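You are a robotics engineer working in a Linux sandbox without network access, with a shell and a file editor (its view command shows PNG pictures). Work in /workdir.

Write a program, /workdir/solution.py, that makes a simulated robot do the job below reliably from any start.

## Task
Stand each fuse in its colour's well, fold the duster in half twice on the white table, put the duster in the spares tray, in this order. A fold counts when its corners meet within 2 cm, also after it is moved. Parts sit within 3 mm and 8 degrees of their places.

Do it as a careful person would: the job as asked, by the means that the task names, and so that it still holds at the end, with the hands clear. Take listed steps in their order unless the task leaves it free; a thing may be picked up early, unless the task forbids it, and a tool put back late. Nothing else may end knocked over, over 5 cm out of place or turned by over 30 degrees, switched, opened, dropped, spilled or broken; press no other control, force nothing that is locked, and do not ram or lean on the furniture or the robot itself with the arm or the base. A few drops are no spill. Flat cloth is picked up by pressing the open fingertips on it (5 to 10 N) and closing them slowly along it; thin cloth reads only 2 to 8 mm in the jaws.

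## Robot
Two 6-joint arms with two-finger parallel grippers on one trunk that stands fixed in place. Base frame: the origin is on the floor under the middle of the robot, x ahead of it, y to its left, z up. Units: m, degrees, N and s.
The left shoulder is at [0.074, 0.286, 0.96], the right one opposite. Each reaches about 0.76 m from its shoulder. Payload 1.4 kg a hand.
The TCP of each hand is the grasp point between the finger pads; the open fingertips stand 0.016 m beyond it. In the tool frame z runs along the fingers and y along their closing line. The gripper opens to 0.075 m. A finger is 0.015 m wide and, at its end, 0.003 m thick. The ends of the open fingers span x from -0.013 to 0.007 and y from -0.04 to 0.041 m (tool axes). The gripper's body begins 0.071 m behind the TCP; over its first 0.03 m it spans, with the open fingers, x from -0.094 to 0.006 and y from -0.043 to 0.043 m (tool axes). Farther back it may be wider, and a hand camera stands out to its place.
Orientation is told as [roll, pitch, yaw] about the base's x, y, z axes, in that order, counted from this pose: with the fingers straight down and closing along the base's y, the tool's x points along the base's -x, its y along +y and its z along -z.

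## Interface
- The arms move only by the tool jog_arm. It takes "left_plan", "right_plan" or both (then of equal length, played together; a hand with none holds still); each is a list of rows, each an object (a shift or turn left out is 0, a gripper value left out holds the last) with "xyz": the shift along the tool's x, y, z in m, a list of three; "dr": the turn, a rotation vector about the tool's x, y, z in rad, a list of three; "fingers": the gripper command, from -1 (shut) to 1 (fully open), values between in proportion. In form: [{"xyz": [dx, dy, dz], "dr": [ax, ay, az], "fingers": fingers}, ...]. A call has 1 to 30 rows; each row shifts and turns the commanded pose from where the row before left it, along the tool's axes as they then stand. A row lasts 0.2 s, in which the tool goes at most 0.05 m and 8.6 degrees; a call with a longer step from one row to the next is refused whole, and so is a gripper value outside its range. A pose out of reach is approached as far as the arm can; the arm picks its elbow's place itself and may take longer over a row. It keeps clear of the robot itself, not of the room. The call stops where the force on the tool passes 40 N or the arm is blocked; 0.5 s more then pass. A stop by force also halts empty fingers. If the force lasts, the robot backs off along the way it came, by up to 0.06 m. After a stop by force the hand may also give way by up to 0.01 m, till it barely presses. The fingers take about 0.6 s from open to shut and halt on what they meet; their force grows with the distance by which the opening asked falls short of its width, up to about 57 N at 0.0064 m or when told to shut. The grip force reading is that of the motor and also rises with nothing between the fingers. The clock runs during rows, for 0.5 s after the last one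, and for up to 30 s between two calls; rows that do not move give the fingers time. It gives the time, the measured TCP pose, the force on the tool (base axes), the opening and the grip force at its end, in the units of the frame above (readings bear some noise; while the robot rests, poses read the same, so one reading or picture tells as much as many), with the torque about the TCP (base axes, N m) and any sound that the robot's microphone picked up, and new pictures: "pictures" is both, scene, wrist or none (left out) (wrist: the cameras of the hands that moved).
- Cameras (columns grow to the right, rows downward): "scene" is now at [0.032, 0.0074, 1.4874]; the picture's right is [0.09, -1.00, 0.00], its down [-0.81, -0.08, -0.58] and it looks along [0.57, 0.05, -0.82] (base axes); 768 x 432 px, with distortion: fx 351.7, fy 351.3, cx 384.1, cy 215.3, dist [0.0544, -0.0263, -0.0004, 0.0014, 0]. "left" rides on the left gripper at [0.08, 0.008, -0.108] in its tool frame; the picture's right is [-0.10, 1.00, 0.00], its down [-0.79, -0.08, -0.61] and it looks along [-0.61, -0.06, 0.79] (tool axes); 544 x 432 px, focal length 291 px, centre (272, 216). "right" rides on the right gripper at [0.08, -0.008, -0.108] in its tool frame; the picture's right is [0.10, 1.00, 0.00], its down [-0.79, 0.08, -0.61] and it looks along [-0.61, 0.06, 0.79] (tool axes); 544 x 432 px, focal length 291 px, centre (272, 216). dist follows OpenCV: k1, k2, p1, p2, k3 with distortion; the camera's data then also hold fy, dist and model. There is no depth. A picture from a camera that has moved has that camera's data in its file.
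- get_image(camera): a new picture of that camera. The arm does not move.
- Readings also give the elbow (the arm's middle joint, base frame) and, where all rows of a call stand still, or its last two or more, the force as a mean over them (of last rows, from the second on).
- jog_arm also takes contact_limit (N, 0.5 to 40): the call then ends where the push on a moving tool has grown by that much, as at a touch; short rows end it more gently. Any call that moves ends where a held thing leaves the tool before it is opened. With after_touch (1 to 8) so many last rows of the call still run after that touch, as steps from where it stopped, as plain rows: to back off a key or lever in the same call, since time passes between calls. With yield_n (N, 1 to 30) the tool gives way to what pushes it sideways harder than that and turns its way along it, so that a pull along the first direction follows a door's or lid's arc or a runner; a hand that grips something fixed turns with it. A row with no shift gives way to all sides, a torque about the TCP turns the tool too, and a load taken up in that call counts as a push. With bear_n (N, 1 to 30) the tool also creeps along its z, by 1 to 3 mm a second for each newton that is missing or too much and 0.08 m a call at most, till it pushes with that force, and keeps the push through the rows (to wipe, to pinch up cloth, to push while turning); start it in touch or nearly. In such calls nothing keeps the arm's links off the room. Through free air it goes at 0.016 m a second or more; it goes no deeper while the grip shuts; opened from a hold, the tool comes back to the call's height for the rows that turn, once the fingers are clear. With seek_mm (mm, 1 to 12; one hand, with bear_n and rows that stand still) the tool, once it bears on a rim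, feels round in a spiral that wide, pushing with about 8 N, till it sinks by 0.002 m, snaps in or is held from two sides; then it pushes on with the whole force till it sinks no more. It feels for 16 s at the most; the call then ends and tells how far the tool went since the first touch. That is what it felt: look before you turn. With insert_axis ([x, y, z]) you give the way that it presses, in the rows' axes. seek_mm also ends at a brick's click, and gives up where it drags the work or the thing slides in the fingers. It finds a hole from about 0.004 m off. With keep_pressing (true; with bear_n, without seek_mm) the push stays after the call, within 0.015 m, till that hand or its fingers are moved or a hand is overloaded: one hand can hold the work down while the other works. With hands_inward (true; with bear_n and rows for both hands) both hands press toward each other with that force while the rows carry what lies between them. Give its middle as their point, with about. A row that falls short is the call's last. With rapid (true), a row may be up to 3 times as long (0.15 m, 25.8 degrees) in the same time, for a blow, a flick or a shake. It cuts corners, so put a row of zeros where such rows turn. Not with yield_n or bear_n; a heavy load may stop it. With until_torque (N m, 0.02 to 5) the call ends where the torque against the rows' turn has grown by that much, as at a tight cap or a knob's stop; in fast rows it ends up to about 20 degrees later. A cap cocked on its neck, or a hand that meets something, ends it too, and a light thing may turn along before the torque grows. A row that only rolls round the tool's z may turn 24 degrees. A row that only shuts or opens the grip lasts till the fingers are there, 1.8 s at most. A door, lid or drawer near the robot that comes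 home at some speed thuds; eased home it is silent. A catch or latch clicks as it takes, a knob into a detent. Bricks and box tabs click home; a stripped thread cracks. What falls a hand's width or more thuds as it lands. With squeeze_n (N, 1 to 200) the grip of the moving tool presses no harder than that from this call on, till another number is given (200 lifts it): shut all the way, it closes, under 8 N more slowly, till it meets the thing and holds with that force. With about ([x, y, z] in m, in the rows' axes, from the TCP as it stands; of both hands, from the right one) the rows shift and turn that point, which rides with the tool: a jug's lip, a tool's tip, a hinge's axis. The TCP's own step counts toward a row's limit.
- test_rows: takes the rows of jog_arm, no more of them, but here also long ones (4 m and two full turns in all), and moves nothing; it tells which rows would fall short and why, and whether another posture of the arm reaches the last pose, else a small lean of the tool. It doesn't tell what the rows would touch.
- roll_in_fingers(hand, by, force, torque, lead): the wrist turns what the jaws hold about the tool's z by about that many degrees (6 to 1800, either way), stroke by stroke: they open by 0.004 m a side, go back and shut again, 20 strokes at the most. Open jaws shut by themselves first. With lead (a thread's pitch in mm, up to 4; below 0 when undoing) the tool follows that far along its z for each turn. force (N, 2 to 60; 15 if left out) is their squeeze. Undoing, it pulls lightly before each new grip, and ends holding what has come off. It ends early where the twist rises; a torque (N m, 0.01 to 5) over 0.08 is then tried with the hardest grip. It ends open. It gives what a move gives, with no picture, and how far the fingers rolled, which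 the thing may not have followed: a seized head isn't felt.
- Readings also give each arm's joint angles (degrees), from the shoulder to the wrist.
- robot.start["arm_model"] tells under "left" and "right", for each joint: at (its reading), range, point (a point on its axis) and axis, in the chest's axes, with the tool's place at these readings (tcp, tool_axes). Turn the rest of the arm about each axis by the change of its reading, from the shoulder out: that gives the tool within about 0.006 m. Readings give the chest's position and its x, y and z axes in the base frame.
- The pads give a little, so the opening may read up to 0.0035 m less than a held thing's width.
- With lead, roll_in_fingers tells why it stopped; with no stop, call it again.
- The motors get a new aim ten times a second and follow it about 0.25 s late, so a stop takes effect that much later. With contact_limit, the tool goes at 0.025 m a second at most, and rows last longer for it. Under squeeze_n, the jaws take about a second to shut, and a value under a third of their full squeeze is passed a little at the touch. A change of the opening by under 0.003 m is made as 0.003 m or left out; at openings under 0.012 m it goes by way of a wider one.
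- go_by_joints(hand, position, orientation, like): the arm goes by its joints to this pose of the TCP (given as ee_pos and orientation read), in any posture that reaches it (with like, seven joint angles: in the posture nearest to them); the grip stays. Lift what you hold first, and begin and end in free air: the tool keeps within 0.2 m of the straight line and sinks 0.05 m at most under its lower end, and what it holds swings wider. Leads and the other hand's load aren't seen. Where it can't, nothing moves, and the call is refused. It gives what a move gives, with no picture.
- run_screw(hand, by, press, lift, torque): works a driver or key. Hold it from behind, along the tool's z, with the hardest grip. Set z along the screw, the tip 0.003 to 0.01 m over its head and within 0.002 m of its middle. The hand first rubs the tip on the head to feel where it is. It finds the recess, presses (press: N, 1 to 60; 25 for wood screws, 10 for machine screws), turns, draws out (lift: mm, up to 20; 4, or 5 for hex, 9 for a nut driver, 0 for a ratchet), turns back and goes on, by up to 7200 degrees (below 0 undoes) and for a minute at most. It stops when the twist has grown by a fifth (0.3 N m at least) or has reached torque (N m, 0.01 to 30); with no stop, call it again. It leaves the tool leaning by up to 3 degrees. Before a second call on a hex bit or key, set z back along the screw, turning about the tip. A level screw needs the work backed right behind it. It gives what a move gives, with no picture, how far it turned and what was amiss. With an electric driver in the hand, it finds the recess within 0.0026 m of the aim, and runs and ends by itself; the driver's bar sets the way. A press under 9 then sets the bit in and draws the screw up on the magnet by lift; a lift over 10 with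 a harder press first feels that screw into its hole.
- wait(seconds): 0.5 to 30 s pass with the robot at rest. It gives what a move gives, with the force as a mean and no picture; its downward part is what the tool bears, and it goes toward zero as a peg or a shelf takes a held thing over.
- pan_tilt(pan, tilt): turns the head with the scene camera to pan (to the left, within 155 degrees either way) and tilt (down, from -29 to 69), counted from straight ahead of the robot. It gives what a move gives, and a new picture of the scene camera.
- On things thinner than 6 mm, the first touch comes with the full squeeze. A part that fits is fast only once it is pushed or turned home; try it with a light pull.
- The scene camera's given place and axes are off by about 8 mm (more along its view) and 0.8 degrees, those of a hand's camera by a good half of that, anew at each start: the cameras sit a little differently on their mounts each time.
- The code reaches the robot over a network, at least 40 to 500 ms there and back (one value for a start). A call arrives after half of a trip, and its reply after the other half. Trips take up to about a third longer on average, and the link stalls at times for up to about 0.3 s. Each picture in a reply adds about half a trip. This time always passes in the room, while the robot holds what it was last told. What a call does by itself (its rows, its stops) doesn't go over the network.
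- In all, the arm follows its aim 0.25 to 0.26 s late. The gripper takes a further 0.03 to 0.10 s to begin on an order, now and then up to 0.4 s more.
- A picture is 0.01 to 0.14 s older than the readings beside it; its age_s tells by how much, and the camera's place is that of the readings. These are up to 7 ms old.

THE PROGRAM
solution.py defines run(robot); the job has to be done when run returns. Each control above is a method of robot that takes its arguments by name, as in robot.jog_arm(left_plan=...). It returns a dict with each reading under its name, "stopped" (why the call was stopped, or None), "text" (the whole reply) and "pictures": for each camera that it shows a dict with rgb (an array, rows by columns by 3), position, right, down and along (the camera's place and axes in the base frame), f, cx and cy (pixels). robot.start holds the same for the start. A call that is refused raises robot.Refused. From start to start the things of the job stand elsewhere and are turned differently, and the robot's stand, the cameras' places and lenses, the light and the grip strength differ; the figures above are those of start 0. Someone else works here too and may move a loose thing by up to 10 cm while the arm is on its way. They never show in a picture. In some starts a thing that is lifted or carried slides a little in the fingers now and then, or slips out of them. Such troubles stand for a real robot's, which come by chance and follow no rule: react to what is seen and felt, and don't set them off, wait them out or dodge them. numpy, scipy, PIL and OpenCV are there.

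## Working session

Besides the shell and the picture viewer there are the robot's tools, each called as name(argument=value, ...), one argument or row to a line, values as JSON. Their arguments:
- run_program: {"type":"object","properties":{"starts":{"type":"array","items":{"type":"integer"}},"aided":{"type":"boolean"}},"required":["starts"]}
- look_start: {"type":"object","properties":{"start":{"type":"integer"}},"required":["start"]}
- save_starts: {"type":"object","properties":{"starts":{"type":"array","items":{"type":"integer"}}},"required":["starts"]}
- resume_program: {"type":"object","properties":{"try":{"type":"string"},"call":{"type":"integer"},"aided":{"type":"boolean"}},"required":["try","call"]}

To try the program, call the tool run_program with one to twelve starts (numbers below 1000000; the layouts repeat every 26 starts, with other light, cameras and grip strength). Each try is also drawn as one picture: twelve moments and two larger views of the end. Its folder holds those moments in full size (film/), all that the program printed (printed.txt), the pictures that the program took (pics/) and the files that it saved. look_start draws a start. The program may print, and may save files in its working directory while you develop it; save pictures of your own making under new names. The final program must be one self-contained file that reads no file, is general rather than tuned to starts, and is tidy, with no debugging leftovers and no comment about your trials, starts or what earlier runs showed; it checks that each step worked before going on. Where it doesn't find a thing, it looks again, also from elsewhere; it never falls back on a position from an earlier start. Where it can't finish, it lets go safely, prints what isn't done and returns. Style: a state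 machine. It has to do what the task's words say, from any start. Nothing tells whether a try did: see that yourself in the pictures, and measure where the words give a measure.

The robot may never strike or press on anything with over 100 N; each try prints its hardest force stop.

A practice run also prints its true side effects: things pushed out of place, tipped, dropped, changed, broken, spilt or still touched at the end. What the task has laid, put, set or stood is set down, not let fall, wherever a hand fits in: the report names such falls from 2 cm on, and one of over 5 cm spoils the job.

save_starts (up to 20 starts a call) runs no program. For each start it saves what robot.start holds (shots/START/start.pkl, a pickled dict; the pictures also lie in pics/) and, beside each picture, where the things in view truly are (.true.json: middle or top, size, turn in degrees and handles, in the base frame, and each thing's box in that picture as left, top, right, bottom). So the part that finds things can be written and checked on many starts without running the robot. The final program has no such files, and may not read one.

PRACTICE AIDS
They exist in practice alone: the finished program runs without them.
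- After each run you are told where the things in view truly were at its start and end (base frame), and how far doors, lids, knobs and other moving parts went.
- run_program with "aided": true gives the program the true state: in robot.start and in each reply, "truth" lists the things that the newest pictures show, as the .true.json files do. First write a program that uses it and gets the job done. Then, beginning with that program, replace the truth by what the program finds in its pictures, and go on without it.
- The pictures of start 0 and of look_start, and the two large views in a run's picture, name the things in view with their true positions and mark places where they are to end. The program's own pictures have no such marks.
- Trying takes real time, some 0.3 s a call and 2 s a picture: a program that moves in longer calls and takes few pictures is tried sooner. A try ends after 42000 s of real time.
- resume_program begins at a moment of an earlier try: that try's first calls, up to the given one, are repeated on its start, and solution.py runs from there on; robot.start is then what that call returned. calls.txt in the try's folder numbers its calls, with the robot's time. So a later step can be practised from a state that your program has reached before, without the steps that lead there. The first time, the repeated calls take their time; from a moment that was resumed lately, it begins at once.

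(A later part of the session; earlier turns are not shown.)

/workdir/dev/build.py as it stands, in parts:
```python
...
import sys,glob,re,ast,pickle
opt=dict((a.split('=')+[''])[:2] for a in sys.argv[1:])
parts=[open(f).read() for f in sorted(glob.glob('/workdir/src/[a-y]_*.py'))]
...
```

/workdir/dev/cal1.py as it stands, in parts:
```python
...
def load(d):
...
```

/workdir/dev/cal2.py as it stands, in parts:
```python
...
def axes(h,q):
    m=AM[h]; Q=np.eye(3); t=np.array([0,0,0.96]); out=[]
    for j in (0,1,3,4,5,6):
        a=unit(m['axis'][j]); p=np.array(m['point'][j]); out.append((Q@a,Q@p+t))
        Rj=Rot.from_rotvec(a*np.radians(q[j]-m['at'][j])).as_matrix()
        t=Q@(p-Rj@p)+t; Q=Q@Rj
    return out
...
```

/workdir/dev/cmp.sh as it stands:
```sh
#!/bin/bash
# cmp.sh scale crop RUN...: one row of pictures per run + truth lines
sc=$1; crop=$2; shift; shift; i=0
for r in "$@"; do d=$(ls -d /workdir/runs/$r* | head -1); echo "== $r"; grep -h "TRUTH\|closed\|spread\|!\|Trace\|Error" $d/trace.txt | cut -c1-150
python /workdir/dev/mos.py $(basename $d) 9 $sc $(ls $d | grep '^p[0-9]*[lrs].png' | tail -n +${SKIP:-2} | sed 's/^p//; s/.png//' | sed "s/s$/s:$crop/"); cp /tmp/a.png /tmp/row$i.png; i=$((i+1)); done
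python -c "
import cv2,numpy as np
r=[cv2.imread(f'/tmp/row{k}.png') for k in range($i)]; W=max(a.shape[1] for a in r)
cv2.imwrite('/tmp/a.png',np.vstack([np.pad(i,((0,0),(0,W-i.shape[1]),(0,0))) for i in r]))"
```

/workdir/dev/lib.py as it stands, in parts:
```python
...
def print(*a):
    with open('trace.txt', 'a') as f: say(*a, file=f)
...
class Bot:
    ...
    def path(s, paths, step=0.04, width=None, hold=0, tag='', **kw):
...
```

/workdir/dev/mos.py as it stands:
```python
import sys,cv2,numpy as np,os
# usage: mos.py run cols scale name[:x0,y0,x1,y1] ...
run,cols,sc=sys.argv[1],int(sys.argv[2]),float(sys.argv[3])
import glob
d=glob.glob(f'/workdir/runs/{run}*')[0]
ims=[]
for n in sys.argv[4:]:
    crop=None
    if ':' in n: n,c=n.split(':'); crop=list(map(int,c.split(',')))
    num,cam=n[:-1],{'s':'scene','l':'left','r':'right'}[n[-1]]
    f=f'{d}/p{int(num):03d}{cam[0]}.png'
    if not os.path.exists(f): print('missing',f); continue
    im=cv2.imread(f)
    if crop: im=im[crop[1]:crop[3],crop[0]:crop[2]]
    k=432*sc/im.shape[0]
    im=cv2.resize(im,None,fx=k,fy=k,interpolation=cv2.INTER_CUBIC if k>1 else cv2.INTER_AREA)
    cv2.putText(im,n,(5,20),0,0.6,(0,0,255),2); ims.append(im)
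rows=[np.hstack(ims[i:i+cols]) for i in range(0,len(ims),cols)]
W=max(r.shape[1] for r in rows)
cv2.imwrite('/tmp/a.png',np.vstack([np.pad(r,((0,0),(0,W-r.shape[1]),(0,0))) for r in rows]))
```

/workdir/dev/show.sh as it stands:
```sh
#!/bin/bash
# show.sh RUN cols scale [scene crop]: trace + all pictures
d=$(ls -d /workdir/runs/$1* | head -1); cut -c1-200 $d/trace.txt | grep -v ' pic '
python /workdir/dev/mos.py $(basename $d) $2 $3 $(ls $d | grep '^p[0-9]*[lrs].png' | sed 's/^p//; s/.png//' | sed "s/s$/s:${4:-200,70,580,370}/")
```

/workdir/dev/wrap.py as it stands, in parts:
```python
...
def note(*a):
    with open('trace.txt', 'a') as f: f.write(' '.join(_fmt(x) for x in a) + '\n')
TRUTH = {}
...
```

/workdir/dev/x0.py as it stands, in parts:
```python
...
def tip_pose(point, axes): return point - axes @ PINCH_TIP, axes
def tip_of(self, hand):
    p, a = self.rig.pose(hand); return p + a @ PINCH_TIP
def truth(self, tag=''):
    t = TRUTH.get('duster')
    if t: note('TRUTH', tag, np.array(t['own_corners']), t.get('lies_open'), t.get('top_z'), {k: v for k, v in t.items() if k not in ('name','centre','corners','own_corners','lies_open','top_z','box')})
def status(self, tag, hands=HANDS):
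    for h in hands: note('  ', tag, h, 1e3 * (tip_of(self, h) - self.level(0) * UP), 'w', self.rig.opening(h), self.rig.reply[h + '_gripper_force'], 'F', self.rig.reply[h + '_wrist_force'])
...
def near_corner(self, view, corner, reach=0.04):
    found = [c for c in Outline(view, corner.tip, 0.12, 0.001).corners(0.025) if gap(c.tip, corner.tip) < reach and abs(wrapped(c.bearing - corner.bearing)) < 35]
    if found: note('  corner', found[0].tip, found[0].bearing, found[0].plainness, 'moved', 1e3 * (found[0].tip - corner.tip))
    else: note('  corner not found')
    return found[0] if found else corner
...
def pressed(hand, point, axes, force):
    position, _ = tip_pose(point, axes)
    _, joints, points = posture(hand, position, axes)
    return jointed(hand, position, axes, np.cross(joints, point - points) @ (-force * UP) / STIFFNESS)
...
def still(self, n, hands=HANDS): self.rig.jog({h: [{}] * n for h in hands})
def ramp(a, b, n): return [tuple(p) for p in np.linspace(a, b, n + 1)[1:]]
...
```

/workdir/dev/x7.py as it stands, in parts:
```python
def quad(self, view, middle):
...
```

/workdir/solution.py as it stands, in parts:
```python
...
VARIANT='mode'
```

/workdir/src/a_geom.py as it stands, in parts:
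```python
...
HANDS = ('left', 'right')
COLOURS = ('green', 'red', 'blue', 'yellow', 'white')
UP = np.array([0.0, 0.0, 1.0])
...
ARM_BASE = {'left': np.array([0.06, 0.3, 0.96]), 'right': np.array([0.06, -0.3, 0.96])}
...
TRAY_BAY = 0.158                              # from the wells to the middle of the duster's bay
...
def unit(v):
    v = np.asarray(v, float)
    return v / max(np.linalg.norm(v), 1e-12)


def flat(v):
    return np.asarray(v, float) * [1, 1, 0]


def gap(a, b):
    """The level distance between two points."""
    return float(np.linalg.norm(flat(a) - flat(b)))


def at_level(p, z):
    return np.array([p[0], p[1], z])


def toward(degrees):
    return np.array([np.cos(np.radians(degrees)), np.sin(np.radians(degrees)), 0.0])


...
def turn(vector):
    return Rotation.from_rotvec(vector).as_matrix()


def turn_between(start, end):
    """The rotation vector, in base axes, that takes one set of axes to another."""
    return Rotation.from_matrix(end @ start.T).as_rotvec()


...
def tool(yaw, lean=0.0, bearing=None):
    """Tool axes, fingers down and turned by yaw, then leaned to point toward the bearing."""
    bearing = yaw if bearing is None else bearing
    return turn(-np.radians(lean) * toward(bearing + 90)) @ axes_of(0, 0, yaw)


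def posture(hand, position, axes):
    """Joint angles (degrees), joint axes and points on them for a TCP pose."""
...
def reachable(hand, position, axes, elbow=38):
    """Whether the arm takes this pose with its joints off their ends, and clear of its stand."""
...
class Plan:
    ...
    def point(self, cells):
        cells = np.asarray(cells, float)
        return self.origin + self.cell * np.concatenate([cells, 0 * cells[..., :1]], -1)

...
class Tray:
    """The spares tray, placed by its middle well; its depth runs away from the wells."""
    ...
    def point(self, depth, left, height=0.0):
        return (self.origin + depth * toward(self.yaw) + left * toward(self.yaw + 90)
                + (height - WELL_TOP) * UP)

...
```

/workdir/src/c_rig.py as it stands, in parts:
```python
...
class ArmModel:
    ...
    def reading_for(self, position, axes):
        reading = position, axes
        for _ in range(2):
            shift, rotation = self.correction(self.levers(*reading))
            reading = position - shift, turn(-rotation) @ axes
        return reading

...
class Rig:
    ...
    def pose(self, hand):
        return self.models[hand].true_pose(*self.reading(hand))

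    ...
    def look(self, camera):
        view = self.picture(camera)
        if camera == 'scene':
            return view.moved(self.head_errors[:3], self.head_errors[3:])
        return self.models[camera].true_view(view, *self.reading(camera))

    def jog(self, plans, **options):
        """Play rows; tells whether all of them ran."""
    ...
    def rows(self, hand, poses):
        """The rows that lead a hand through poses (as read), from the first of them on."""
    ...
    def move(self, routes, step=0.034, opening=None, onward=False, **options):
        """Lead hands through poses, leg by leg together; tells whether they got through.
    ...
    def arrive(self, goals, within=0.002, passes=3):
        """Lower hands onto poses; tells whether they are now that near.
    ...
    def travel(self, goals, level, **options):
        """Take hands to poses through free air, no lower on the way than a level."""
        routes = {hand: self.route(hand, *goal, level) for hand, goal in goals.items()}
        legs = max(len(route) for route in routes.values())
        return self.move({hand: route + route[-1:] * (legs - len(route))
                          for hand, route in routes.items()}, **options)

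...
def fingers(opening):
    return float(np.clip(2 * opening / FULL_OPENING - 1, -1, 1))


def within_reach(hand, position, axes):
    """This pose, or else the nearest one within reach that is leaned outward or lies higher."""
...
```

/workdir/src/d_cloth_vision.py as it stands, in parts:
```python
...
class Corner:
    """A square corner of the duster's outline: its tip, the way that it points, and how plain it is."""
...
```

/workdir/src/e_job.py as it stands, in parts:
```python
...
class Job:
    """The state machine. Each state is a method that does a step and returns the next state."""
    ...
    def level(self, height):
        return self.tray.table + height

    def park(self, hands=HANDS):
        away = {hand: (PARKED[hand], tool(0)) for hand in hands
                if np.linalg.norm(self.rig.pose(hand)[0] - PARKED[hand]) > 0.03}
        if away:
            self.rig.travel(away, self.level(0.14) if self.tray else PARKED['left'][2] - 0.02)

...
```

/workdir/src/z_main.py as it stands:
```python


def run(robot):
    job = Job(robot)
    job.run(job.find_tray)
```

View /tmp/a.png

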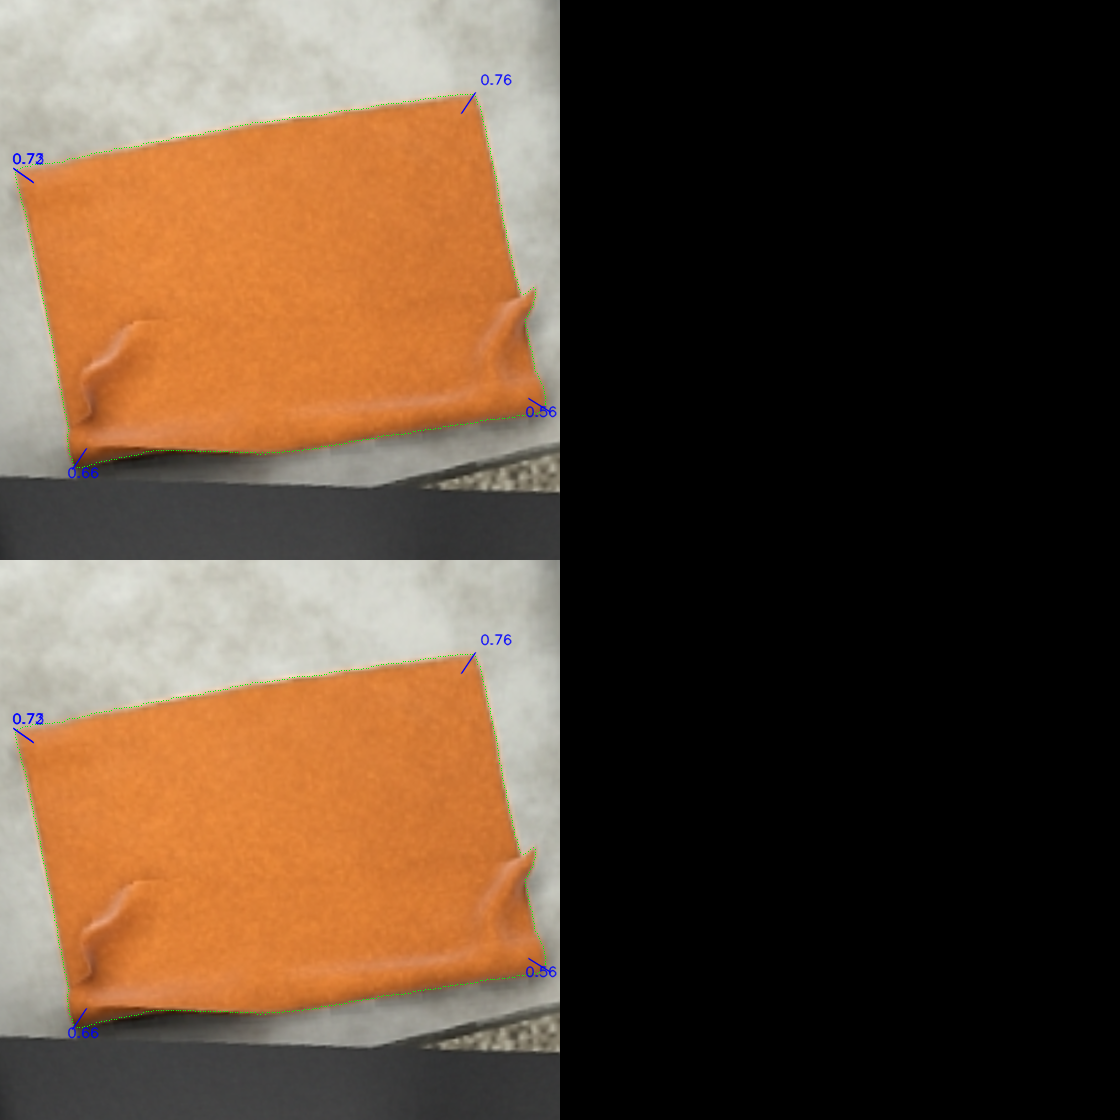

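```bash
cd /workdir && sed -i "s/(a.split('=')+\[''\])\[:2\]/(a.split('=',1)+[''])[:2]/" dev/build.py && python dev/build.py resume=021_start10:second extra=x0,x1,x2,x4,x7,x8 v="mode='edge',along=0.03" && tail -1 solution.py
```

```text
resume runs/021_start10 call 190 second
1464 lines
VARIANT="mode='edge',along=0.03"
```

resume_program(
  try="runs/021_start10",
  call=190,
  aided=true,
)

```text
start 10: the program ran to its end; ended at 373 s after 14 calls; force stops 0; side effects: none; picture: runs/027_start10/film.png
truly, at the start (base frame, m): green spare fuse middle [0.333, -0.297, 0.769], turned -60.0 degrees; red spare fuse middle [0.296, -0.118, 0.769], turned -77.0 degrees; blue spare fuse middle [0.362, -0.415, 0.769], turned -109.0 degrees; yellow spare fuse middle [0.31, -0.249, 0.769], turned -71.0 degrees; white spare fuse middle [0.34, -0.364, 0.769], turned -54.0 degrees; duster middle [0.413, 0.233, 0.762], its own corners [[0.342, 0.309, 0.741], [0.342, 0.179, 0.768], [0.41, 0.129, 0.741], [0.502, 0.366, 0.741]], 29% lying open; white table top [0.501, 0.037, 0.74], turned -75.0 degrees; spares tray top [0.577, -0.254, 0.744], turned -75.0 degrees; spares tray middle [0.547, -0.262, 0.755], turned -75.0 degrees
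truly, at the end (base frame, m): green spare fuse middle [0.397, -0.196, 0.773], turned -30.0 degrees; red spare fuse middle [0.411, -0.245, 0.773], turned -77.0 degrees; blue spare fuse middle [0.424, -0.295, 0.773], turned -79.0 degrees; yellow spare fuse middle [0.438, -0.344, 0.773], turned -70.0 degrees; white spare fuse middle [0.452, -0.394, 0.773], turned -53.0 degrees; duster middle [0.443, -0.021, 0.747], its own corners [[0.55, -0.098, 0.743], [0.535, -0.095, 0.742], [0.544, -0.093, 0.741], [0.537, -0.068, 0.764]], 26% lying open; white table top [0.501, 0.037, 0.74], turned -75.0 degrees; spares tray top [0.577, -0.254, 0.744], turned -75.0 degrees; spares tray middle [0.547, -0.262, 0.755], turned -75.0 degrees
Not done: fold the duster twice; put the duster in the tray
```

```bash
cd /workdir && python dev/build.py resume=021_start10:second extra=x0,x1,x2,x4,x7,x8 v="mode='centre',along=0.055,opening=0.06,force=7"
```

```text
resume runs/021_start10 call 190 second
1464 lines
```

resume_program(
  try="runs/021_start10",
  call=190,
  aided=true,
)

```text
start 10: the program ran to its end; ended at 377 s after 13 calls; force stops 0; side effects: none; picture: runs/028_start10/film.png
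truly, at the start (base frame, m): green spare fuse middle [0.333, -0.297, 0.769], turned -60.0 degrees; red spare fuse middle [0.296, -0.118, 0.769], turned -77.0 degrees; blue spare fuse middle [0.362, -0.415, 0.769], turned -109.0 degrees; yellow spare fuse middle [0.31, -0.249, 0.769], turned -71.0 degrees; white spare fuse middle [0.34, -0.364, 0.769], turned -54.0 degrees; duster middle [0.413, 0.233, 0.762], its own corners [[0.342, 0.309, 0.741], [0.342, 0.179, 0.768], [0.41, 0.129, 0.741], [0.502, 0.366, 0.741]], 29% lying open; white table top [0.501, 0.037, 0.74], turned -75.0 degrees; spares tray top [0.577, -0.254, 0.744], turned -75.0 degrees; spares tray middle [0.547, -0.262, 0.755], turned -75.0 degrees
truly, at the end (base frame, m): green spare fuse middle [0.397, -0.196, 0.773], turned -30.0 degrees; red spare fuse middle [0.411, -0.245, 0.773], turned -77.0 degrees; blue spare fuse middle [0.424, -0.295, 0.773], turned -79.0 degrees; yellow spare fuse middle [0.438, -0.344, 0.773], turned -70.0 degrees; white spare fuse middle [0.452, -0.394, 0.773], turned -53.0 degrees; duster middle [0.417, 0.223, 0.751], its own corners [[0.528, 0.232, 0.748], [0.511, 0.199, 0.747], [0.545, 0.192, 0.741], [0.528, 0.182, 0.741]], 25% lying open; white table top [0.501, 0.037, 0.74], turned -75.0 degrees; spares tray top [0.577, -0.254, 0.744], turned -75.0 degrees; spares tray middle [0.547, -0.262, 0.755], turned -75.0 degrees
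Not done: fold the duster twice; put the duster in the tray
```

```bash
cd /workdir && dev/cmp.sh 0.7 220,130,500,350 027 028
```

```text
== 027
   closed left [444.823 223.165 1.3174] w 0.0079 49.3 F (-0.3, 0.8, 10.5)
TRUTH aimed [[0.518 -0.042 0.786] [0.528 -0.088 0.743] [0.546 -0.086 0.742] [0.529 -0.047 0.762]] 0.25 0.786 {}
TRUTH free [[0.55 -0.098 0.743] [0.535 -0.095 0.742] [0.544 -0.093 0.741] [0.537 -0.068 0.764]] 0.26 0.775 {}
spread 38.86
== 028
   closed left [454.238 63.1284 0.6731] w 0.0029 16.9 F (-1.2, -0.3, 9.2)
TRUTH  [[0.551 0.113 0.789] [0.538 0.076 0.779] [0.569 0.083 0.762] [0.55 0.09 0.755]] 0.18 0.945 {}
TRUTH  [[0.528 0.232 0.748] [0.51 0.2 0.747] [0.545 0.192 0.741] [0.528 0.183 0.741]] 0.24 0.814 {}
TRUTH free [[0.528 0.232 0.748] [0.511 0.199 0.747] [0.545 0.192 0.741] [0.528 0.182 0.741]] 0.25 0.813 {}
spread 50.49
```

View /tmp/a.png

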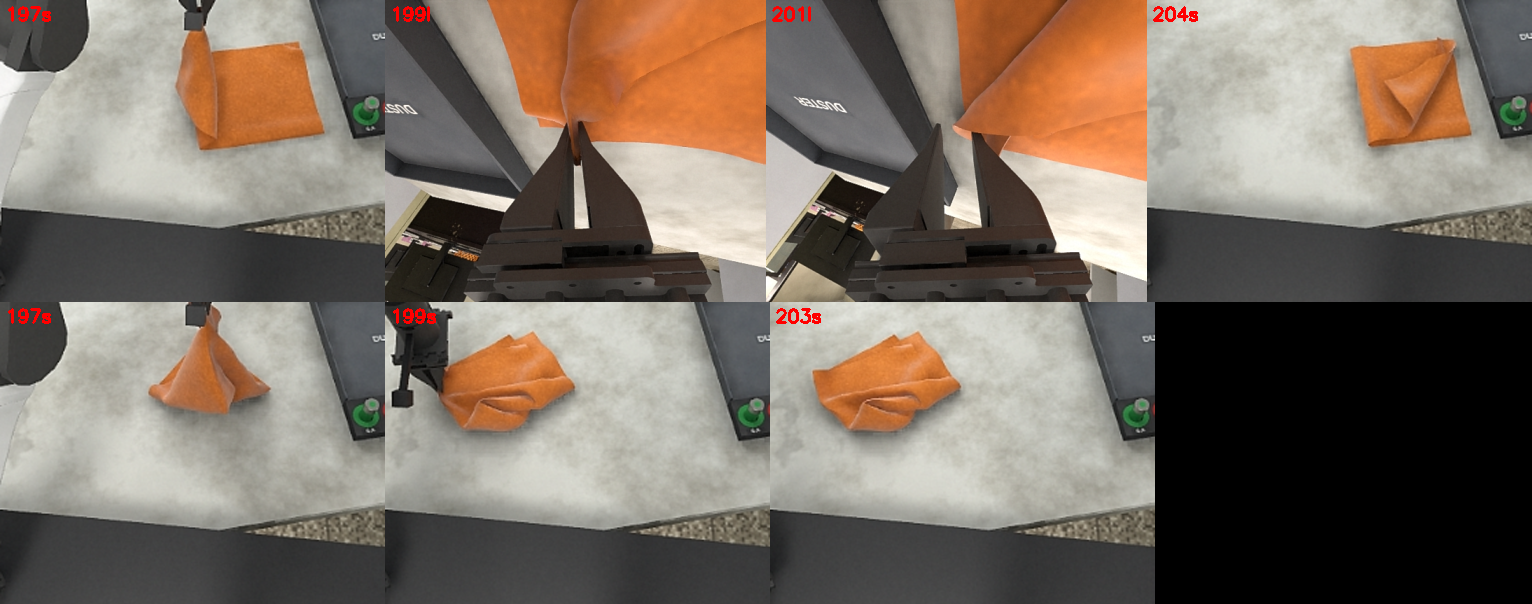

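```bash
cd /workdir
cat > dev/x9.py <<'EOF'
HAND_BALLS = np.array([[x, y, -0.09, 0.022] for x in (-0.075, -0.045, -0.012) for y in (-0.03, 0, 0.03)]
                      + [[-0.044, 0, -0.13, 0.035], [-0.044, 0, -0.17, 0.035], [0.085, 0, -0.115, 0.028],
                         [0.03, 0, -0.13, 0.015], [0, 0, 0, 0.012], [-0.015, 0, -0.04, 0.022]])
def balls(hand, position, axes):
    _, _, points = posture(hand, position, axes)
    arm = np.linspace(points[3], points[2], 5)
    return np.vstack([np.c_[position + HAND_BALLS[:, :3] @ axes.T, HAND_BALLS[:, 3]], np.c_[arm, np.full(5, 0.04)]])
def clearance(left, right):
    a, b = balls('left', *left), balls('right', *right)
    return (np.linalg.norm(a[:, None, :3] - b[:, :3], axis=2) - a[:, 3:] - b[:, 3]).min()
EOF
python - <<'EOF'
import sys; sys.path.insert(0,'dev')
from off import *
import json
exec(open('dev/x0.py').read()); exec(open('dev/x9.py').read())
def leans(h,p,yaw): return [l for l in range(0,43,3) if reachable(h,*tip_pose(p,tool(yaw,l)),elbow=28)]
for s in range(26):
    T={x['name']:x for x in json.load(open(f'shots/{s}/pics/000_scene.true.json'))['things']}
    tr=[x for x in json.load(open(f'shots/{s}/pics/000_scene.true.json'))['things'] if x['name']=='spares tray' and 'centre' in x][0]
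    yaw=tr['yaw']+90; tray=Tray(at_level(np.array(tr['centre'])-0.1272*toward(yaw),0.7622),yaw,COLOURS)
    d=-0.115
    while tray.point(d,0.155+0.369)[0]<0.29: d+=0.005
    NR,NL,FR,FL=[tray.point(d+a,0.155+b) for a,b in ((0,0),(0,0.369),(0.185,0),(0.185,0.369))]
    f,l=toward(yaw),toward(yaw+90)
    pl=NL+0.013*f-0.013*l; pr=FR-0.03*f+0.035*l
    print(s,'yaw',yaw,'d %.3f'%d,'NL',NL[:2].round(2),'FR',FR[:2].round(2),'reach R %.3f L %.3f'%(gap(pl,ARM_BASE['right']),gap(pr,ARM_BASE['left'])),'leanR',leans('right',pl,yaw+45)[:1],'leanL',leans('left',pr,yaw-40)[:1],'bay',tray.point(TRAY_BAY,0)[:2].round(2))
EOF
```

```text
Traceback (most recent call last):
  File "<stdin>", line 8, in <module>
IndexError: list index out of range
```

```bash
cd /workdir && python - <<'EOF'
import sys; sys.path.insert(0,'dev')
from off import *
import json
exec(open('dev/x0.py').read()); exec(open('dev/x9.py').read())
def leans(h,p,yaw): return [l for l in range(0,43,3) if reachable(h,*tip_pose(p,tool(yaw,l)),elbow=28)]
L={}
for s in range(26):
    th=json.load(open(f'shots/{s}/pics/000_scene.true.json'))['things']
    tr=[x for x in th if 'tray' in x['name']]
    if s==0: print([(x['name'],list(x)) for x in tr])
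    tr=tr[-1]
    yaw=tr['yaw']+90; tray=Tray(at_level(np.array(tr.get('centre',tr.get('middle')))-0.1272*toward(yaw),0.7622),yaw,COLOURS); L[s]=(tray.origin,yaw)
    d=-0.115
    while tray.point(d,0.155+0.369)[0]<0.29: d+=0.005
    NR,NL,FR,FL=[tray.point(d+a,0.155+b) for a,b in ((0,0),(0,0.369),(0.185,0),(0.185,0.369))]
    f,l=toward(yaw),toward(yaw+90)
    pl=NL+0.013*f-0.013*l; pr=FR-0.03*f+0.035*l
    print(s,int(yaw),'d %.3f'%d,'NL',NL[:2].round(2),'FR',FR[:2].round(2),'R %.3f L %.3f'%(gap(pl,ARM_BASE['right']),gap(pr,ARM_BASE['left'])),leans('right',pl,yaw+45)[:1],leans('left',pr,yaw-40)[:1],tray.point(TRAY_BAY,0)[:2].round(2))
pickle.dump(L,open('dev/trays.pkl','wb'))
EOF
```

```text
[('spares tray', ['name', 'top', 'size', 'yaw'])]Traceback (most recent call last):
  File "<stdin>", line 12, in <module>
TypeError: unsupported operand type(s) for -: 'NoneType' and 'float'
```

```bash
cd /workdir && python - <<'EOF'
import sys; sys.path.insert(0,'dev')
from off import *
import json
exec(open('dev/x0.py').read()); exec(open('dev/x9.py').read())
def leans(h,p,yaw): return [l for l in range(0,43,3) if reachable(h,*tip_pose(p,tool(yaw,l)),elbow=28)]
L={}
for s in range(26):
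    tr=[x for x in json.load(open(f'shots/{s}/pics/000_scene.true.json'))['things'] if 'tray' in x['name'] and 'top' in x][0]
    yaw=tr['yaw']+90; tray=Tray(at_level(np.array(tr['top'])-TRAY_BAY*toward(yaw),0.7622),yaw,COLOURS); L[s]=(tray.origin,yaw)
    d=-0.115
    while tray.point(d,0.155+0.369)[0]<0.29: d+=0.005
    NR,NL,FR,FL=[tray.point(d+a,0.155+b) for a,b in ((0,0),(0,0.369),(0.185,0),(0.185,0.369))]
    f,l=toward(yaw),toward(yaw+90)
    pl=NL+0.013*f-0.013*l; pr=FR-0.03*f+0.035*l
    print(s,int(yaw),'d %.3f'%d,'NL',NL[:2].round(2),'FR',FR[:2].round(2),'R %.3f L %.3f'%(gap(pl,ARM_BASE['right']),gap(pr,ARM_BASE['left'])),leans('right',pl,yaw+45)[:1],leans('left',pr,yaw-40)[:1],tray.point(TRAY_BAY,0)[:2].round(2))
pickle.dump(L,open('dev/trays.pkl','wb'))
EOF
```

```text
0 13 d -0.080 NL [0.29 0.21] FR [ 0.56 -0.1 ] R 0.562 L 0.593 [18] [27] [ 0.64 -0.24]
1 9 d -0.045 NL [0.29 0.17] FR [ 0.53 -0.17] R 0.519 L 0.619 [9] [33] [ 0.57 -0.32]
2 15 d -0.075 NL [0.29 0.23] FR [ 0.57 -0.08] R 0.578 L 0.586 [21] [24] [ 0.65 -0.22]
3 4 d -0.060 NL [0.29 0.2 ] FR [ 0.5  -0.16] R 0.544 L 0.590 [15] [24] [ 0.55 -0.31]
4 12 d -0.005 NL [0.29 0.2 ] FR [ 0.55 -0.12] R 0.549 L 0.604 [15] [27] [ 0.56 -0.28]
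5 6 d -0.030 NL [0.29 0.16] FR [ 0.51 -0.19] R 0.508 L 0.624 [6] [33] [ 0.53 -0.35]
6 4 d -0.025 NL [0.29 0.15] FR [ 0.5 -0.2] R 0.507 L 0.622 [6] [33] [ 0.51 -0.36]
7 15 d -0.010 NL [0.29 0.23] FR [ 0.57 -0.08] R 0.579 L 0.584 [21] [24] [ 0.59 -0.23]
8 16 d 0.015 NL [0.29 0.3 ] FR [ 0.57 -0.01] R 0.639 L 0.551 [36] [15] [ 0.57 -0.17]
9 8 d -0.015 NL [0.29 0.17] FR [ 0.53 -0.17] R 0.525 L 0.615 [9] [30] [ 0.54 -0.32]
10 15 d 0.005 NL [0.29 0.21] FR [ 0.57 -0.1 ] R 0.562 L 0.598 [18] [27] [ 0.58 -0.25]
11 14 d -0.025 NL [0.29 0.18] FR [ 0.56 -0.13] R 0.533 L 0.616 [12] [30] [ 0.6  -0.28]
12 10 d -0.005 NL [0.29 0.24] FR [ 0.54 -0.09] R 0.584 L 0.574 [24] [21] [ 0.55 -0.25]
13 15 d -0.025 NL [0.29 0.18] FR [ 0.56 -0.13] R 0.530 L 0.617 [12] [33] [ 0.6  -0.28]
14 11 d -0.025 NL [0.29 0.18] FR [ 0.55 -0.14] R 0.535 L 0.612 [12] [30] [ 0.57 -0.3 ]
15 15 d 0.005 NL [0.29 0.21] FR [ 0.57 -0.1 ] R 0.560 L 0.600 [18] [27] [ 0.58 -0.26]
16 15 d 0.005 NL [0.29 0.22] FR [ 0.57 -0.09] R 0.566 L 0.594 [18] [27] [ 0.58 -0.25]
17 14 d -0.025 NL [0.29 0.18] FR [ 0.56 -0.13] R 0.534 L 0.615 [12] [30] [ 0.6  -0.28]
18 11 d -0.005 NL [0.29 0.22] FR [ 0.54 -0.1 ] R 0.570 L 0.583 [21] [24] [ 0.55 -0.26]
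19 7 d -0.045 NL [0.29 0.17] FR [ 0.52 -0.17] R 0.520 L 0.616 [9] [30] [ 0.56 -0.33]
20 12 d -0.020 NL [0.29 0.2 ] FR [ 0.55 -0.12] R 0.549 L 0.600 [15] [27] [ 0.57 -0.28]
21 5 d -0.025 NL [0.29 0.17] FR [ 0.51 -0.18] R 0.518 L 0.613 [9] [30] [ 0.52 -0.34]
22 17 d -0.020 NL [0.29 0.24] FR [ 0.58 -0.06] R 0.584 L 0.583 [24] [24] [ 0.61 -0.21]
23 9 d -0.115 NL [0.33 0.22] FR [ 0.57 -0.12] R 0.580 L 0.609 [24] [30] [ 0.68 -0.26]
24 14 d -0.030 NL [0.29 0.21] FR [ 0.56 -0.1 ] R 0.558 L 0.596 [18] [27] [ 0.6  -0.25]
25 8 d -0.025 NL [0.29 0.19] FR [ 0.53 -0.15] R 0.541 L 0.601 [15] [27] [ 0.55 -0.3 ]
```

```bash
cd /workdir && cat >> dev/x9.py <<'EOF'
def spread_of():
    c = np.array(TRUTH['duster']['own_corners']); return 1e3 * max(np.linalg.norm(a - b) for a in c for b in c)
def leaned(hand, point, yaw, first=0):
    for lean in range(first, 44, 2):
        if all(reachable(hand, *tip_pose(point + rise * UP, tool(yaw, lean)), elbow=30) for rise in (0, 0.02)): return tool(yaw, lean)
    return tool(yaw, 42)
def close_in(self, edges, outs, axes, opening, force):
    """edges: edge points; outs: outward unit vectors"""
    rig = self.rig
    def at(h, w): return edges[h] + (0.007 - opening + w / 2) * outs[h]
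    goals = {h: tip_pose(at(h, opening) + 0.016 * UP, axes[h]) for h in edges}
    rig.move({h: [g] for h, g in goals.items()}, step=0.015); rig.arrive(goals, passes=1)
    rig.move({h: [tip_pose(at(h, opening), axes[h]), pressed(h, at(h, opening), axes[h], force)] for h in edges}, step=0.006, onward=True)
    status(self, 'pressed', edges)
    widths = [*np.linspace(opening, 0.018, 5)[1:], 0]
    plans = {h: rig.rows(h, [rig.aim[h][0]] + [rig.models[h].reading_for(*pressed(h, at(h, max(w, 0.006)), axes[h], force)) for w in widths]) for h in edges}
    for plan in plans.values():
        for row, w in zip(plan, widths): row['fingers'] = fingers(w)
        plan += [{}] * 2
    rig.jog(plans); status(self, 'closed', edges)
    return {h: at(h, 0.006) for h in edges}
def second(self):
    rig = self.rig
    V = dict(yl=-30, yr=45, opening=0.05, rise=0.85, low=0.014, force=5, tilt=6, over=0.0, sweep=0.04, open=0.02, lr=30); V.update(eval('dict(%s)' % VARIANT)); globals().update({'v_' + k: x for k, x in V.items()})
    b, c = quad(self, rig.look('scene'), self.tray.point(0.1, 0.45))
    f, l = toward(b), toward(b + 90)
    yaw = {'left': b + v_yl, 'right': b + v_yr}
    outs = {h: toward(yaw[h] + 90) for h in HANDS}
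    tips = {'left': Corner(c['fl'], b + 45), 'right': Corner(c['nl'], b + 135)}
    axes = {h: turn(np.radians(v_tilt) * toward(yaw[h] + 180)) @ leaned(h, tips[h].tip, yaw[h], v_lr * (h == 'right')) for h in HANDS}
    goals = {h: within_reach(h, *tip_pose(tips[h].tip - 0.018 * outs[h] + 0.05 * UP, axes[h])) for h in HANDS}
    note('clear', clearance(*goals.values()))
    rig.travel(goals, self.level(0.1), opening=v_opening)
    tips = {h: near_corner(self, rig.look(h), tips[h]) for h in HANDS}
    edges = {'left': tips['left'].tip - 0.014 * f - 0.002 * l, 'right': tips['right'].tip + 0.004 * f}
    held = close_in(self, edges, outs, axes, v_opening, v_force)
    note('clear', clearance(*[rig.pose(h) for h in HANDS])); truth(self)
    routes, land = {}, {}
    for h, end in zip(HANDS, ('fr', 'nr')):
        o = tips[h].tip - held[h]
        land[h] = held[h] - l * ((held[h] - c[end]) @ l - o @ l + v_over) + f * ((c['fr'] - c['fl']) @ f)
        hinge, r = (held[h] + land[h]) / 2, gap(held[h], land[h]) / 2; e = unit(flat(land[h] - held[h]))
        last = leaned(h, land[h], yaw[h], v_lr * (h == 'right')); rot = turn_between(axes[h], last)
        routes[h] = [within_reach(h, *tip_pose(hinge - r * np.cos(a) * e + v_rise * r * np.sin(a) * UP, turn(a / np.pi * rot) @ axes[h])) for a in np.radians([15, 30, 50, 70, 90, 110, 130, 150])] + [tip_pose(land[h] + v_low * UP, last)]
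        axes[h] = last
    note('clear', [clearance(*p) for p in zip(*routes.values())])
    rig.move({h: r[:5] for h, r in routes.items()}, step=0.015, onward=True); status(self, 'top'); rig.look('scene')
    rig.move({h: r[5:] for h, r in routes.items()}, step=0.015); status(self, 'aimed'); note(land)
    rig.look('left'); rig.look('right'); truth(self, 'aimed')
    rig.move({h: [within_reach(h, *tip_pose(land[h] + v_low * UP - s * v_sweep * l + z * UP, axes[h])) for s, z in ((0.25, 0), (1, 0.003), (1.1, 0.06))] for h in HANDS}, step=0.007, opening=v_open)
    rig.look('left'); self.park(); rig.look('scene'); truth(self, 'free'); note('spread', spread_of())
    return self.third
Job.second = second
EOF
python dev/build.py resume=021_start10:second extra=x0,x1,x2,x4,x7,x9 v="yl=-30"
```

```text
resume runs/021_start10 call 190 second
1492 lines
```

resume_program(
  try="runs/021_start10",
  call=190,
  aided=true,
)

```text
start 10: the program ran to its end; ended at 372 s after 17 calls; force stops 0; side effects: none; picture: runs/029_start10/film.png
truly, at the start (base frame, m): green spare fuse middle [0.333, -0.297, 0.769], turned -60.0 degrees; red spare fuse middle [0.296, -0.118, 0.769], turned -77.0 degrees; blue spare fuse middle [0.362, -0.415, 0.769], turned -109.0 degrees; yellow spare fuse middle [0.31, -0.249, 0.769], turned -71.0 degrees; white spare fuse middle [0.34, -0.364, 0.769], turned -54.0 degrees; duster middle [0.413, 0.233, 0.762], its own corners [[0.342, 0.309, 0.741], [0.342, 0.179, 0.768], [0.41, 0.129, 0.741], [0.502, 0.366, 0.741]], 29% lying open; white table top [0.501, 0.037, 0.74], turned -75.0 degrees; spares tray top [0.577, -0.254, 0.744], turned -75.0 degrees; spares tray middle [0.547, -0.262, 0.755], turned -75.0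 degrees
truly, at the end (base frame, m): green spare fuse middle [0.397, -0.196, 0.773], turned -30.0 degrees; red spare fuse middle [0.411, -0.245, 0.773], turned -77.0 degrees; blue spare fuse middle [0.424, -0.295, 0.773], turned -79.0 degrees; yellow spare fuse middle [0.438, -0.344, 0.773], turned -70.0 degrees; white spare fuse middle [0.452, -0.394, 0.773], turned -53.0 degrees; duster middle [0.406, -0.001, 0.746], its own corners [[0.367, 0.09, 0.754], [0.523, -0.096, 0.743], [0.541, -0.094, 0.742], [0.345, 0.094, 0.741]], 30% lying open; white table top [0.501, 0.037, 0.74], turned -75.0 degrees; spares tray top [0.577, -0.254, 0.744], turned -75.0 degrees; spares tray middle [0.547, -0.262, 0.755], turned -75.0 degrees
Not done: fold the duster twice; put the duster in the tray
```

```bash
cd /workdir && dev/show.sh 029 4 0.7 250,110,530,330
```

```text
#190 t=344 second
quad 10.87 0.1965 0.3892 0.07228 {fl: [0.4717 0.251 0.738], fr: [0.5452 -0.1075 0.738], nl: [0.2992 0.2285 0.738], nr: [0.3652 -0.151 0.738]}
clear 0.02797
  #192 ! right hand out of reach, approached as far as the arm can: row 25 (row 25: the arm would meet the other arm; short by 0.017 m and 2.0 degrees)
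  corner [0.467 0.241 0.738] 45.04 0.2681 moved [-4.6155 -9.9678 0]
  corner not found
   arrive {left: [-3.9361 -2.9647 -9.2942], right: [-0.5555 -1.5915 -3.7184]} ([0.5 -0.8 -0.2], [0.6 0.6 -0.4])
   pressed left [443.745 216.751 3.7158] w 0.0498 0.1 F (0.1, -1.1, 12.4)
   pressed right [316.279 215.803 4.7908] w 0.0502 0 F (-1.7, -4.2, 10.3)
   closed left [442.667 210.269 1.9843] w 0 40.5 F (1.8, 4.4, 7)
   closed right [327.612 215.961 3.9686] w 0.002 43.1 F (-2.7, -0.4, 7.4)
clear -0.01359
TRUTH  [[0.451 0.226 0.741] [0.522 -0.097 0.743] [0.54 -0.096 0.742] [0.441 0.23 0.74]] 0.48 0.765 {}
clear (-0.01735, -0.01779, -0.01303, -0.004338, -0.0007942, 0.004259, 0.009469, 0.008831, -0.0001969)
   top left [471.455 61.9453 116.118] w 0 40.9 F (-1.6, 3.1, -0.1)
   top right [360.145 38.1727 129.586] w 0.002 43 F (0.5, 0.2, -0.7)
  #201 ! left hand out of reach, approached as far as the arm can: row 2 (row 2: the arm would meet the other arm; short by 0.008 m and 1.0 degrees)
   aimed left [470.46 43.664 112.354] w 0 40.6 F (-1, 0.5, 0.2)
   aimed right [376.759 20.6725 135.039] w 0.002 43.1 F (1.9, 1.5, 0)
{left: [0.4986 -0.0791 0.738], right: [0.4026 -0.115 0.738]}
TRUTH aimed [[0.396 0.107 0.764] [0.523 -0.096 0.743] [0.541 -0.094 0.742] [0.344 0.082 0.745]] 0.3 0.891 {}
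  #204 ! left hand out of reach, approached as far as the arm can: row 1 (row 1: the arm would meet the other arm; short by 0.008 m and 0.0 degrees)
TRUTH free [[0.367 0.09 0.754] [0.523 -0.096 0.743] [0.541 -0.094 0.742] [0.345 0.094 0.741]] 0.3 0.782 {}
spread 271.6
#207 t=372 third
```

View /tmp/a.png

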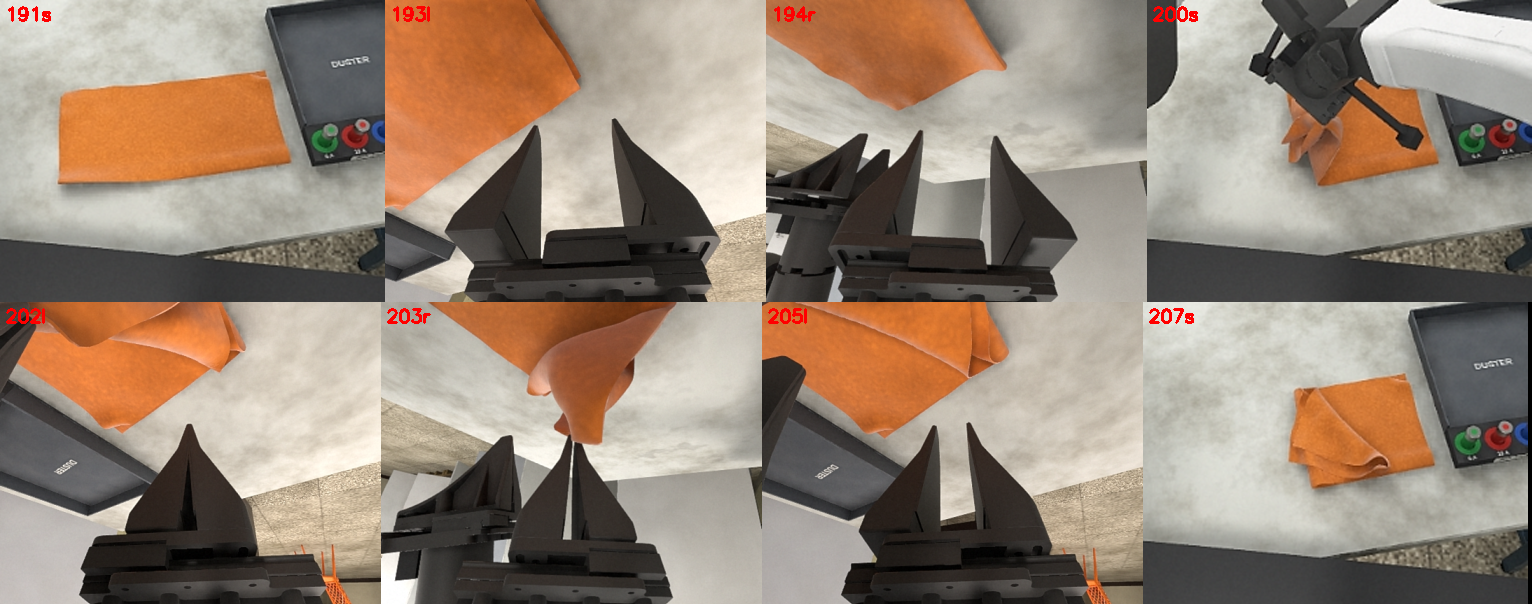

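```bash
cd /workdir
cat > dev/x10.py <<'EOF'
def edge_pinch(self, h, edge, out, axes, opening=0.05, force=4):
    rig = self.rig
    point = edge + (0.007 - opening / 2) * out
    goal = tip_pose(point + 0.016 * UP, axes)
    rig.move({h: [goal]}, step=0.015); rig.arrive({h: goal}, passes=1)
    rig.move({h: [tip_pose(point, axes), pressed(h, point, axes, force)]}, step=0.006, onward=True)
    rig.jog({h: [{'fingers': fingers(w)} for w in (*np.linspace(opening, 0.018, 5)[1:], 0)]})
    status(self, 'closed', [h])
    return point
def second(self):
    rig = self.rig
    V = dict(mode='hang', side=0.014, lean=26, low=0.016, drag=0.03); V.update(eval('dict(%s)' % VARIANT)); globals().update({'v_' + k: x for k, x in V.items()})
    b, c = quad(self, rig.look('scene'), self.tray.point(0.1, 0.45))
    f, l = toward(b), toward(b + 90)
    e = 'r' if v_mode == 'hang' else 'l'; sv = -1 if e == 'r' else 1
    yaw = {'left': b - 90, 'right': b + 90}; outs = {'left': f, 'right': -f}
    tips = {'left': Corner(c['f' + e], b + 45 * sv), 'right': Corner(c['n' + e], b + 135 * sv)}
    axes, held = {}, {}
    for h in HANDS:
        axes[h] = turn(np.radians(3) * np.cross(UP, outs[h])) @ leaned(h, tips[h].tip, yaw[h], v_lean)
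        rig.travel({h: within_reach(h, *tip_pose(tips[h].tip - 0.018 * outs[h] - sv * 0.02 * l + 0.06 * UP, axes[h]))}, self.level(0.1), opening=0.05)
        tips[h] = near_corner(self, rig.look(h), tips[h])
        held[h] = edge_pinch(self, h, tips[h].tip - sv * v_side * l, outs[h], axes[h])
        if h == 'left': rig.move({h: [tip_pose(held[h] - 0.02 * f + 0.004 * UP, axes[h])]}, step=0.008, onward=True)
    note('clear', clearance(*[rig.pose(h) for h in HANDS])); truth(self)
    mid = (held['left'] + held['right']) / 2
    def go(points, **kw):
        routes = {h: [within_reach(h, *tip_pose(mid + 0.06 * outs[h] + s * l + z * UP, axes[h])) for s, z in points] for h in HANDS}
        note('clear', min(clearance(*p) for p in zip(*routes.values())))
        rig.move(routes, **kw); status(self, 'moved')
    if v_mode == 'hang':
        go([(0.0, 0.03), (0.03, 0.15), (0.04, 0.28), (0.04, 0.37)], step=0.025); still(self, 3); rig.look('scene'); truth(self, 'hang')
        go([(0.06, 0.335)] + ramp((0.06, 0.335), (0.27, 0.15), 4) + [(0.27 + v_drag, 0.15)], step=0.02); rig.look('scene'); rig.look('left'); truth(self, 'laid')
    self.two = mid, f, l, axes, outs, b
    return self.back
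def back(self):
    rig = self.rig; mid, f, l, axes, outs, b = self.two
    own = np.array(TRUTH['duster']['own_corners']); low = own[own[:, 2].argsort()[:2]].mean(0); up = own[own[:, 2].argsort()[2:]].mean(0)
    target = at_level(low + tip_of(self, 'left') - up, self.level(0)); note('target', target)
    land = {'left': target + 0.014 * l - 0.04 * f, 'right': target + 0.014 * l - 0.155 * f}
    routes = {h: [within_reach(h, *tip_pose(land[h] + 0.17 * l + r * (-np.cos(a) * l + np.sin(a) * UP), axes[h])) for a, r in zip(np.radians([100, 80, 60, 40, 20]), (0.15, 0.155, 0.158, 0.16, 0.165))] + [within_reach(h, *tip_pose(land[h] + v_low * UP, axes[h]))] for h in HANDS}
    rig.move(routes, step=0.015); status(self, 'aimed'); truth(self); rig.look('left'); truth(self, 'aimed')
    rig.move({h: [within_reach(h, rig.pose(h)[0] + s * outs[h] + z * UP, rig.pose(h)[1]) for s, z in ((0.015, 0.006), (0.02, 0.06))] for h in HANDS}, step=0.007, opening=0.04)
    self.park(); rig.look('scene'); truth(self, 'free'); note('spread', spread_of())
    return self.third
Job.second, Job.back = second, back
EOF
python dev/build.py resume=021_start10:second extra=x0,x1,x2,x4,x7,x9,x10 v="mode='hang'"
```

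```text
resume runs/021_start10 call 190 second
1539 lines
```

resume_program(
  try="runs/021_start10",
  call=190,
  aided=true,
)

```text
start 10: the program ran to its end; ended at 402 s after 25 calls; force stops 0; side effects: none; picture: runs/030_start10/film.png
truly, at the start (base frame, m): green spare fuse middle [0.333, -0.297, 0.769], turned -60.0 degrees; red spare fuse middle [0.296, -0.118, 0.769], turned -77.0 degrees; blue spare fuse middle [0.362, -0.415, 0.769], turned -109.0 degrees; yellow spare fuse middle [0.31, -0.249, 0.769], turned -71.0 degrees; white spare fuse middle [0.34, -0.364, 0.769], turned -54.0 degrees; duster middle [0.413, 0.233, 0.762], its own corners [[0.342, 0.309, 0.741], [0.342, 0.179, 0.768], [0.41, 0.129, 0.741], [0.502, 0.366, 0.741]], 29% lying open; white table top [0.501, 0.037, 0.74], turned -75.0 degrees; spares tray top [0.577, -0.254, 0.744], turned -75.0 degrees; spares tray middle [0.547, -0.262, 0.755], turned -75.0 degrees
truly, at the end (base frame, m): green spare fuse middle [0.397, -0.196, 0.773], turned -30.0 degrees; red spare fuse middle [0.411, -0.245, 0.773], turned -77.0 degrees; blue spare fuse middle [0.424, -0.295, 0.773], turned -79.0 degrees; yellow spare fuse middle [0.438, -0.344, 0.773], turned -70.0 degrees; white spare fuse middle [0.452, -0.394, 0.773], turned -53.0 degrees; duster middle [0.343, 0.097, 0.749], its own corners [[0.474, 0.067, 0.749], [0.452, 0.043, 0.741], [0.333, 0.076, 0.743], [0.382, -0.031, 0.741]], 31% lying open; white table top [0.501, 0.037, 0.74], turned -75.0 degrees; spares tray top [0.577, -0.254, 0.744], turned -75.0 degrees; spares tray middle [0.547, -0.262, 0.755], turned -75.0 degrees
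Not done: fold the duster twice; put the duster in the tray
```

```bash
cd /workdir && dev/show.sh 030 4 0.7 220,20,560,330
```

```text
#190 t=344 second
quad 10.87 0.1965 0.3892 0.07228 {fl: [0.4717 0.251 0.738], fr: [0.5452 -0.1075 0.738], nl: [0.2992 0.2285 0.738], nr: [0.3652 -0.151 0.738]}
  corner [0.5405 -0.113 0.738] -27.15 0.3536 moved [-4.6783 -5.4696 0]
   arrive {left: [-0.0151 -1.4702 -1.0464]} ([0.4 0.2 0.1])
   closed left [518.599 -105.334 0.7] w 0.0107 52.8 F (-2.4, 0.1, 6)
  corner [0.3654 -0.1507 0.738] -123.1 0.7781 moved [0.2658 0.3075 0]
   arrive {right: [-1.8928 -1.0519 -1.7639]} ([-0 -0.2 -0.1])
   closed right [385.5 -130.576 2.5416] w 0.0029 16 F (0.2, -0.7, 7.7)
clear 0.03157
TRUTH  [[0.448 0.241 0.741] [0.509 -0.104 0.76] [0.505 -0.11 0.742] [0.439 0.244 0.741]] 0.47 0.769 {}
clear 0.01931
   moved left [503.724 -73.2278 370.512] w 0.0101 53 F (-0.4, -0.6, -0.6)
   moved right [394.776 -83.95 357.779] w 0.0027 15.2 F (-0.9, -0.2, -2.8)
TRUTH hang [[0.509 -0.027 0.783] [0.501 -0.067 1.128] [0.378 -0.138 0.928] [0.425 -0.029 0.741]] 0.11 1.128 {}
clear 0.0239
   moved left [451.523 188.37 147.647] w 0.0101 52.5 F (2.4, -0.1, 0.1)
   moved right [337.111 167.445 159.633] w 0.0027 15 F (-2.7, -3.9, -1.5)
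TRUTH laid [[0.478 0.009 0.748] [0.45 0.192 0.9] [0.338 0.088 0.749] [0.356 -0.05 0.741]] 0.35 0.918 {}
#210 t=388 back
target [0.4745 0.0279 0.738]
   aimed left [432.877 33.7153 19.9508] w 0.0101 53.2 F (-1.4, 1.1, 0.5)
   aimed right [318.844 11.417 22.1177] w 0.0027 15 F (-0.5, 0.1, 1)
TRUTH  [[0.475 0.067 0.748] [0.435 0.04 0.774] [0.333 0.076 0.743] [0.382 -0.031 0.741]] 0.31 0.781 {}
TRUTH aimed [[0.475 0.067 0.748] [0.435 0.04 0.774] [0.333 0.076 0.743] [0.382 -0.031 0.741]] 0.31 0.781 {}
TRUTH free [[0.474 0.067 0.749] [0.452 0.043 0.741] [0.333 0.076 0.743] [0.382 -0.031 0.741]] 0.31 0.777 {}
spread 141.4
#215 t=401 third
```

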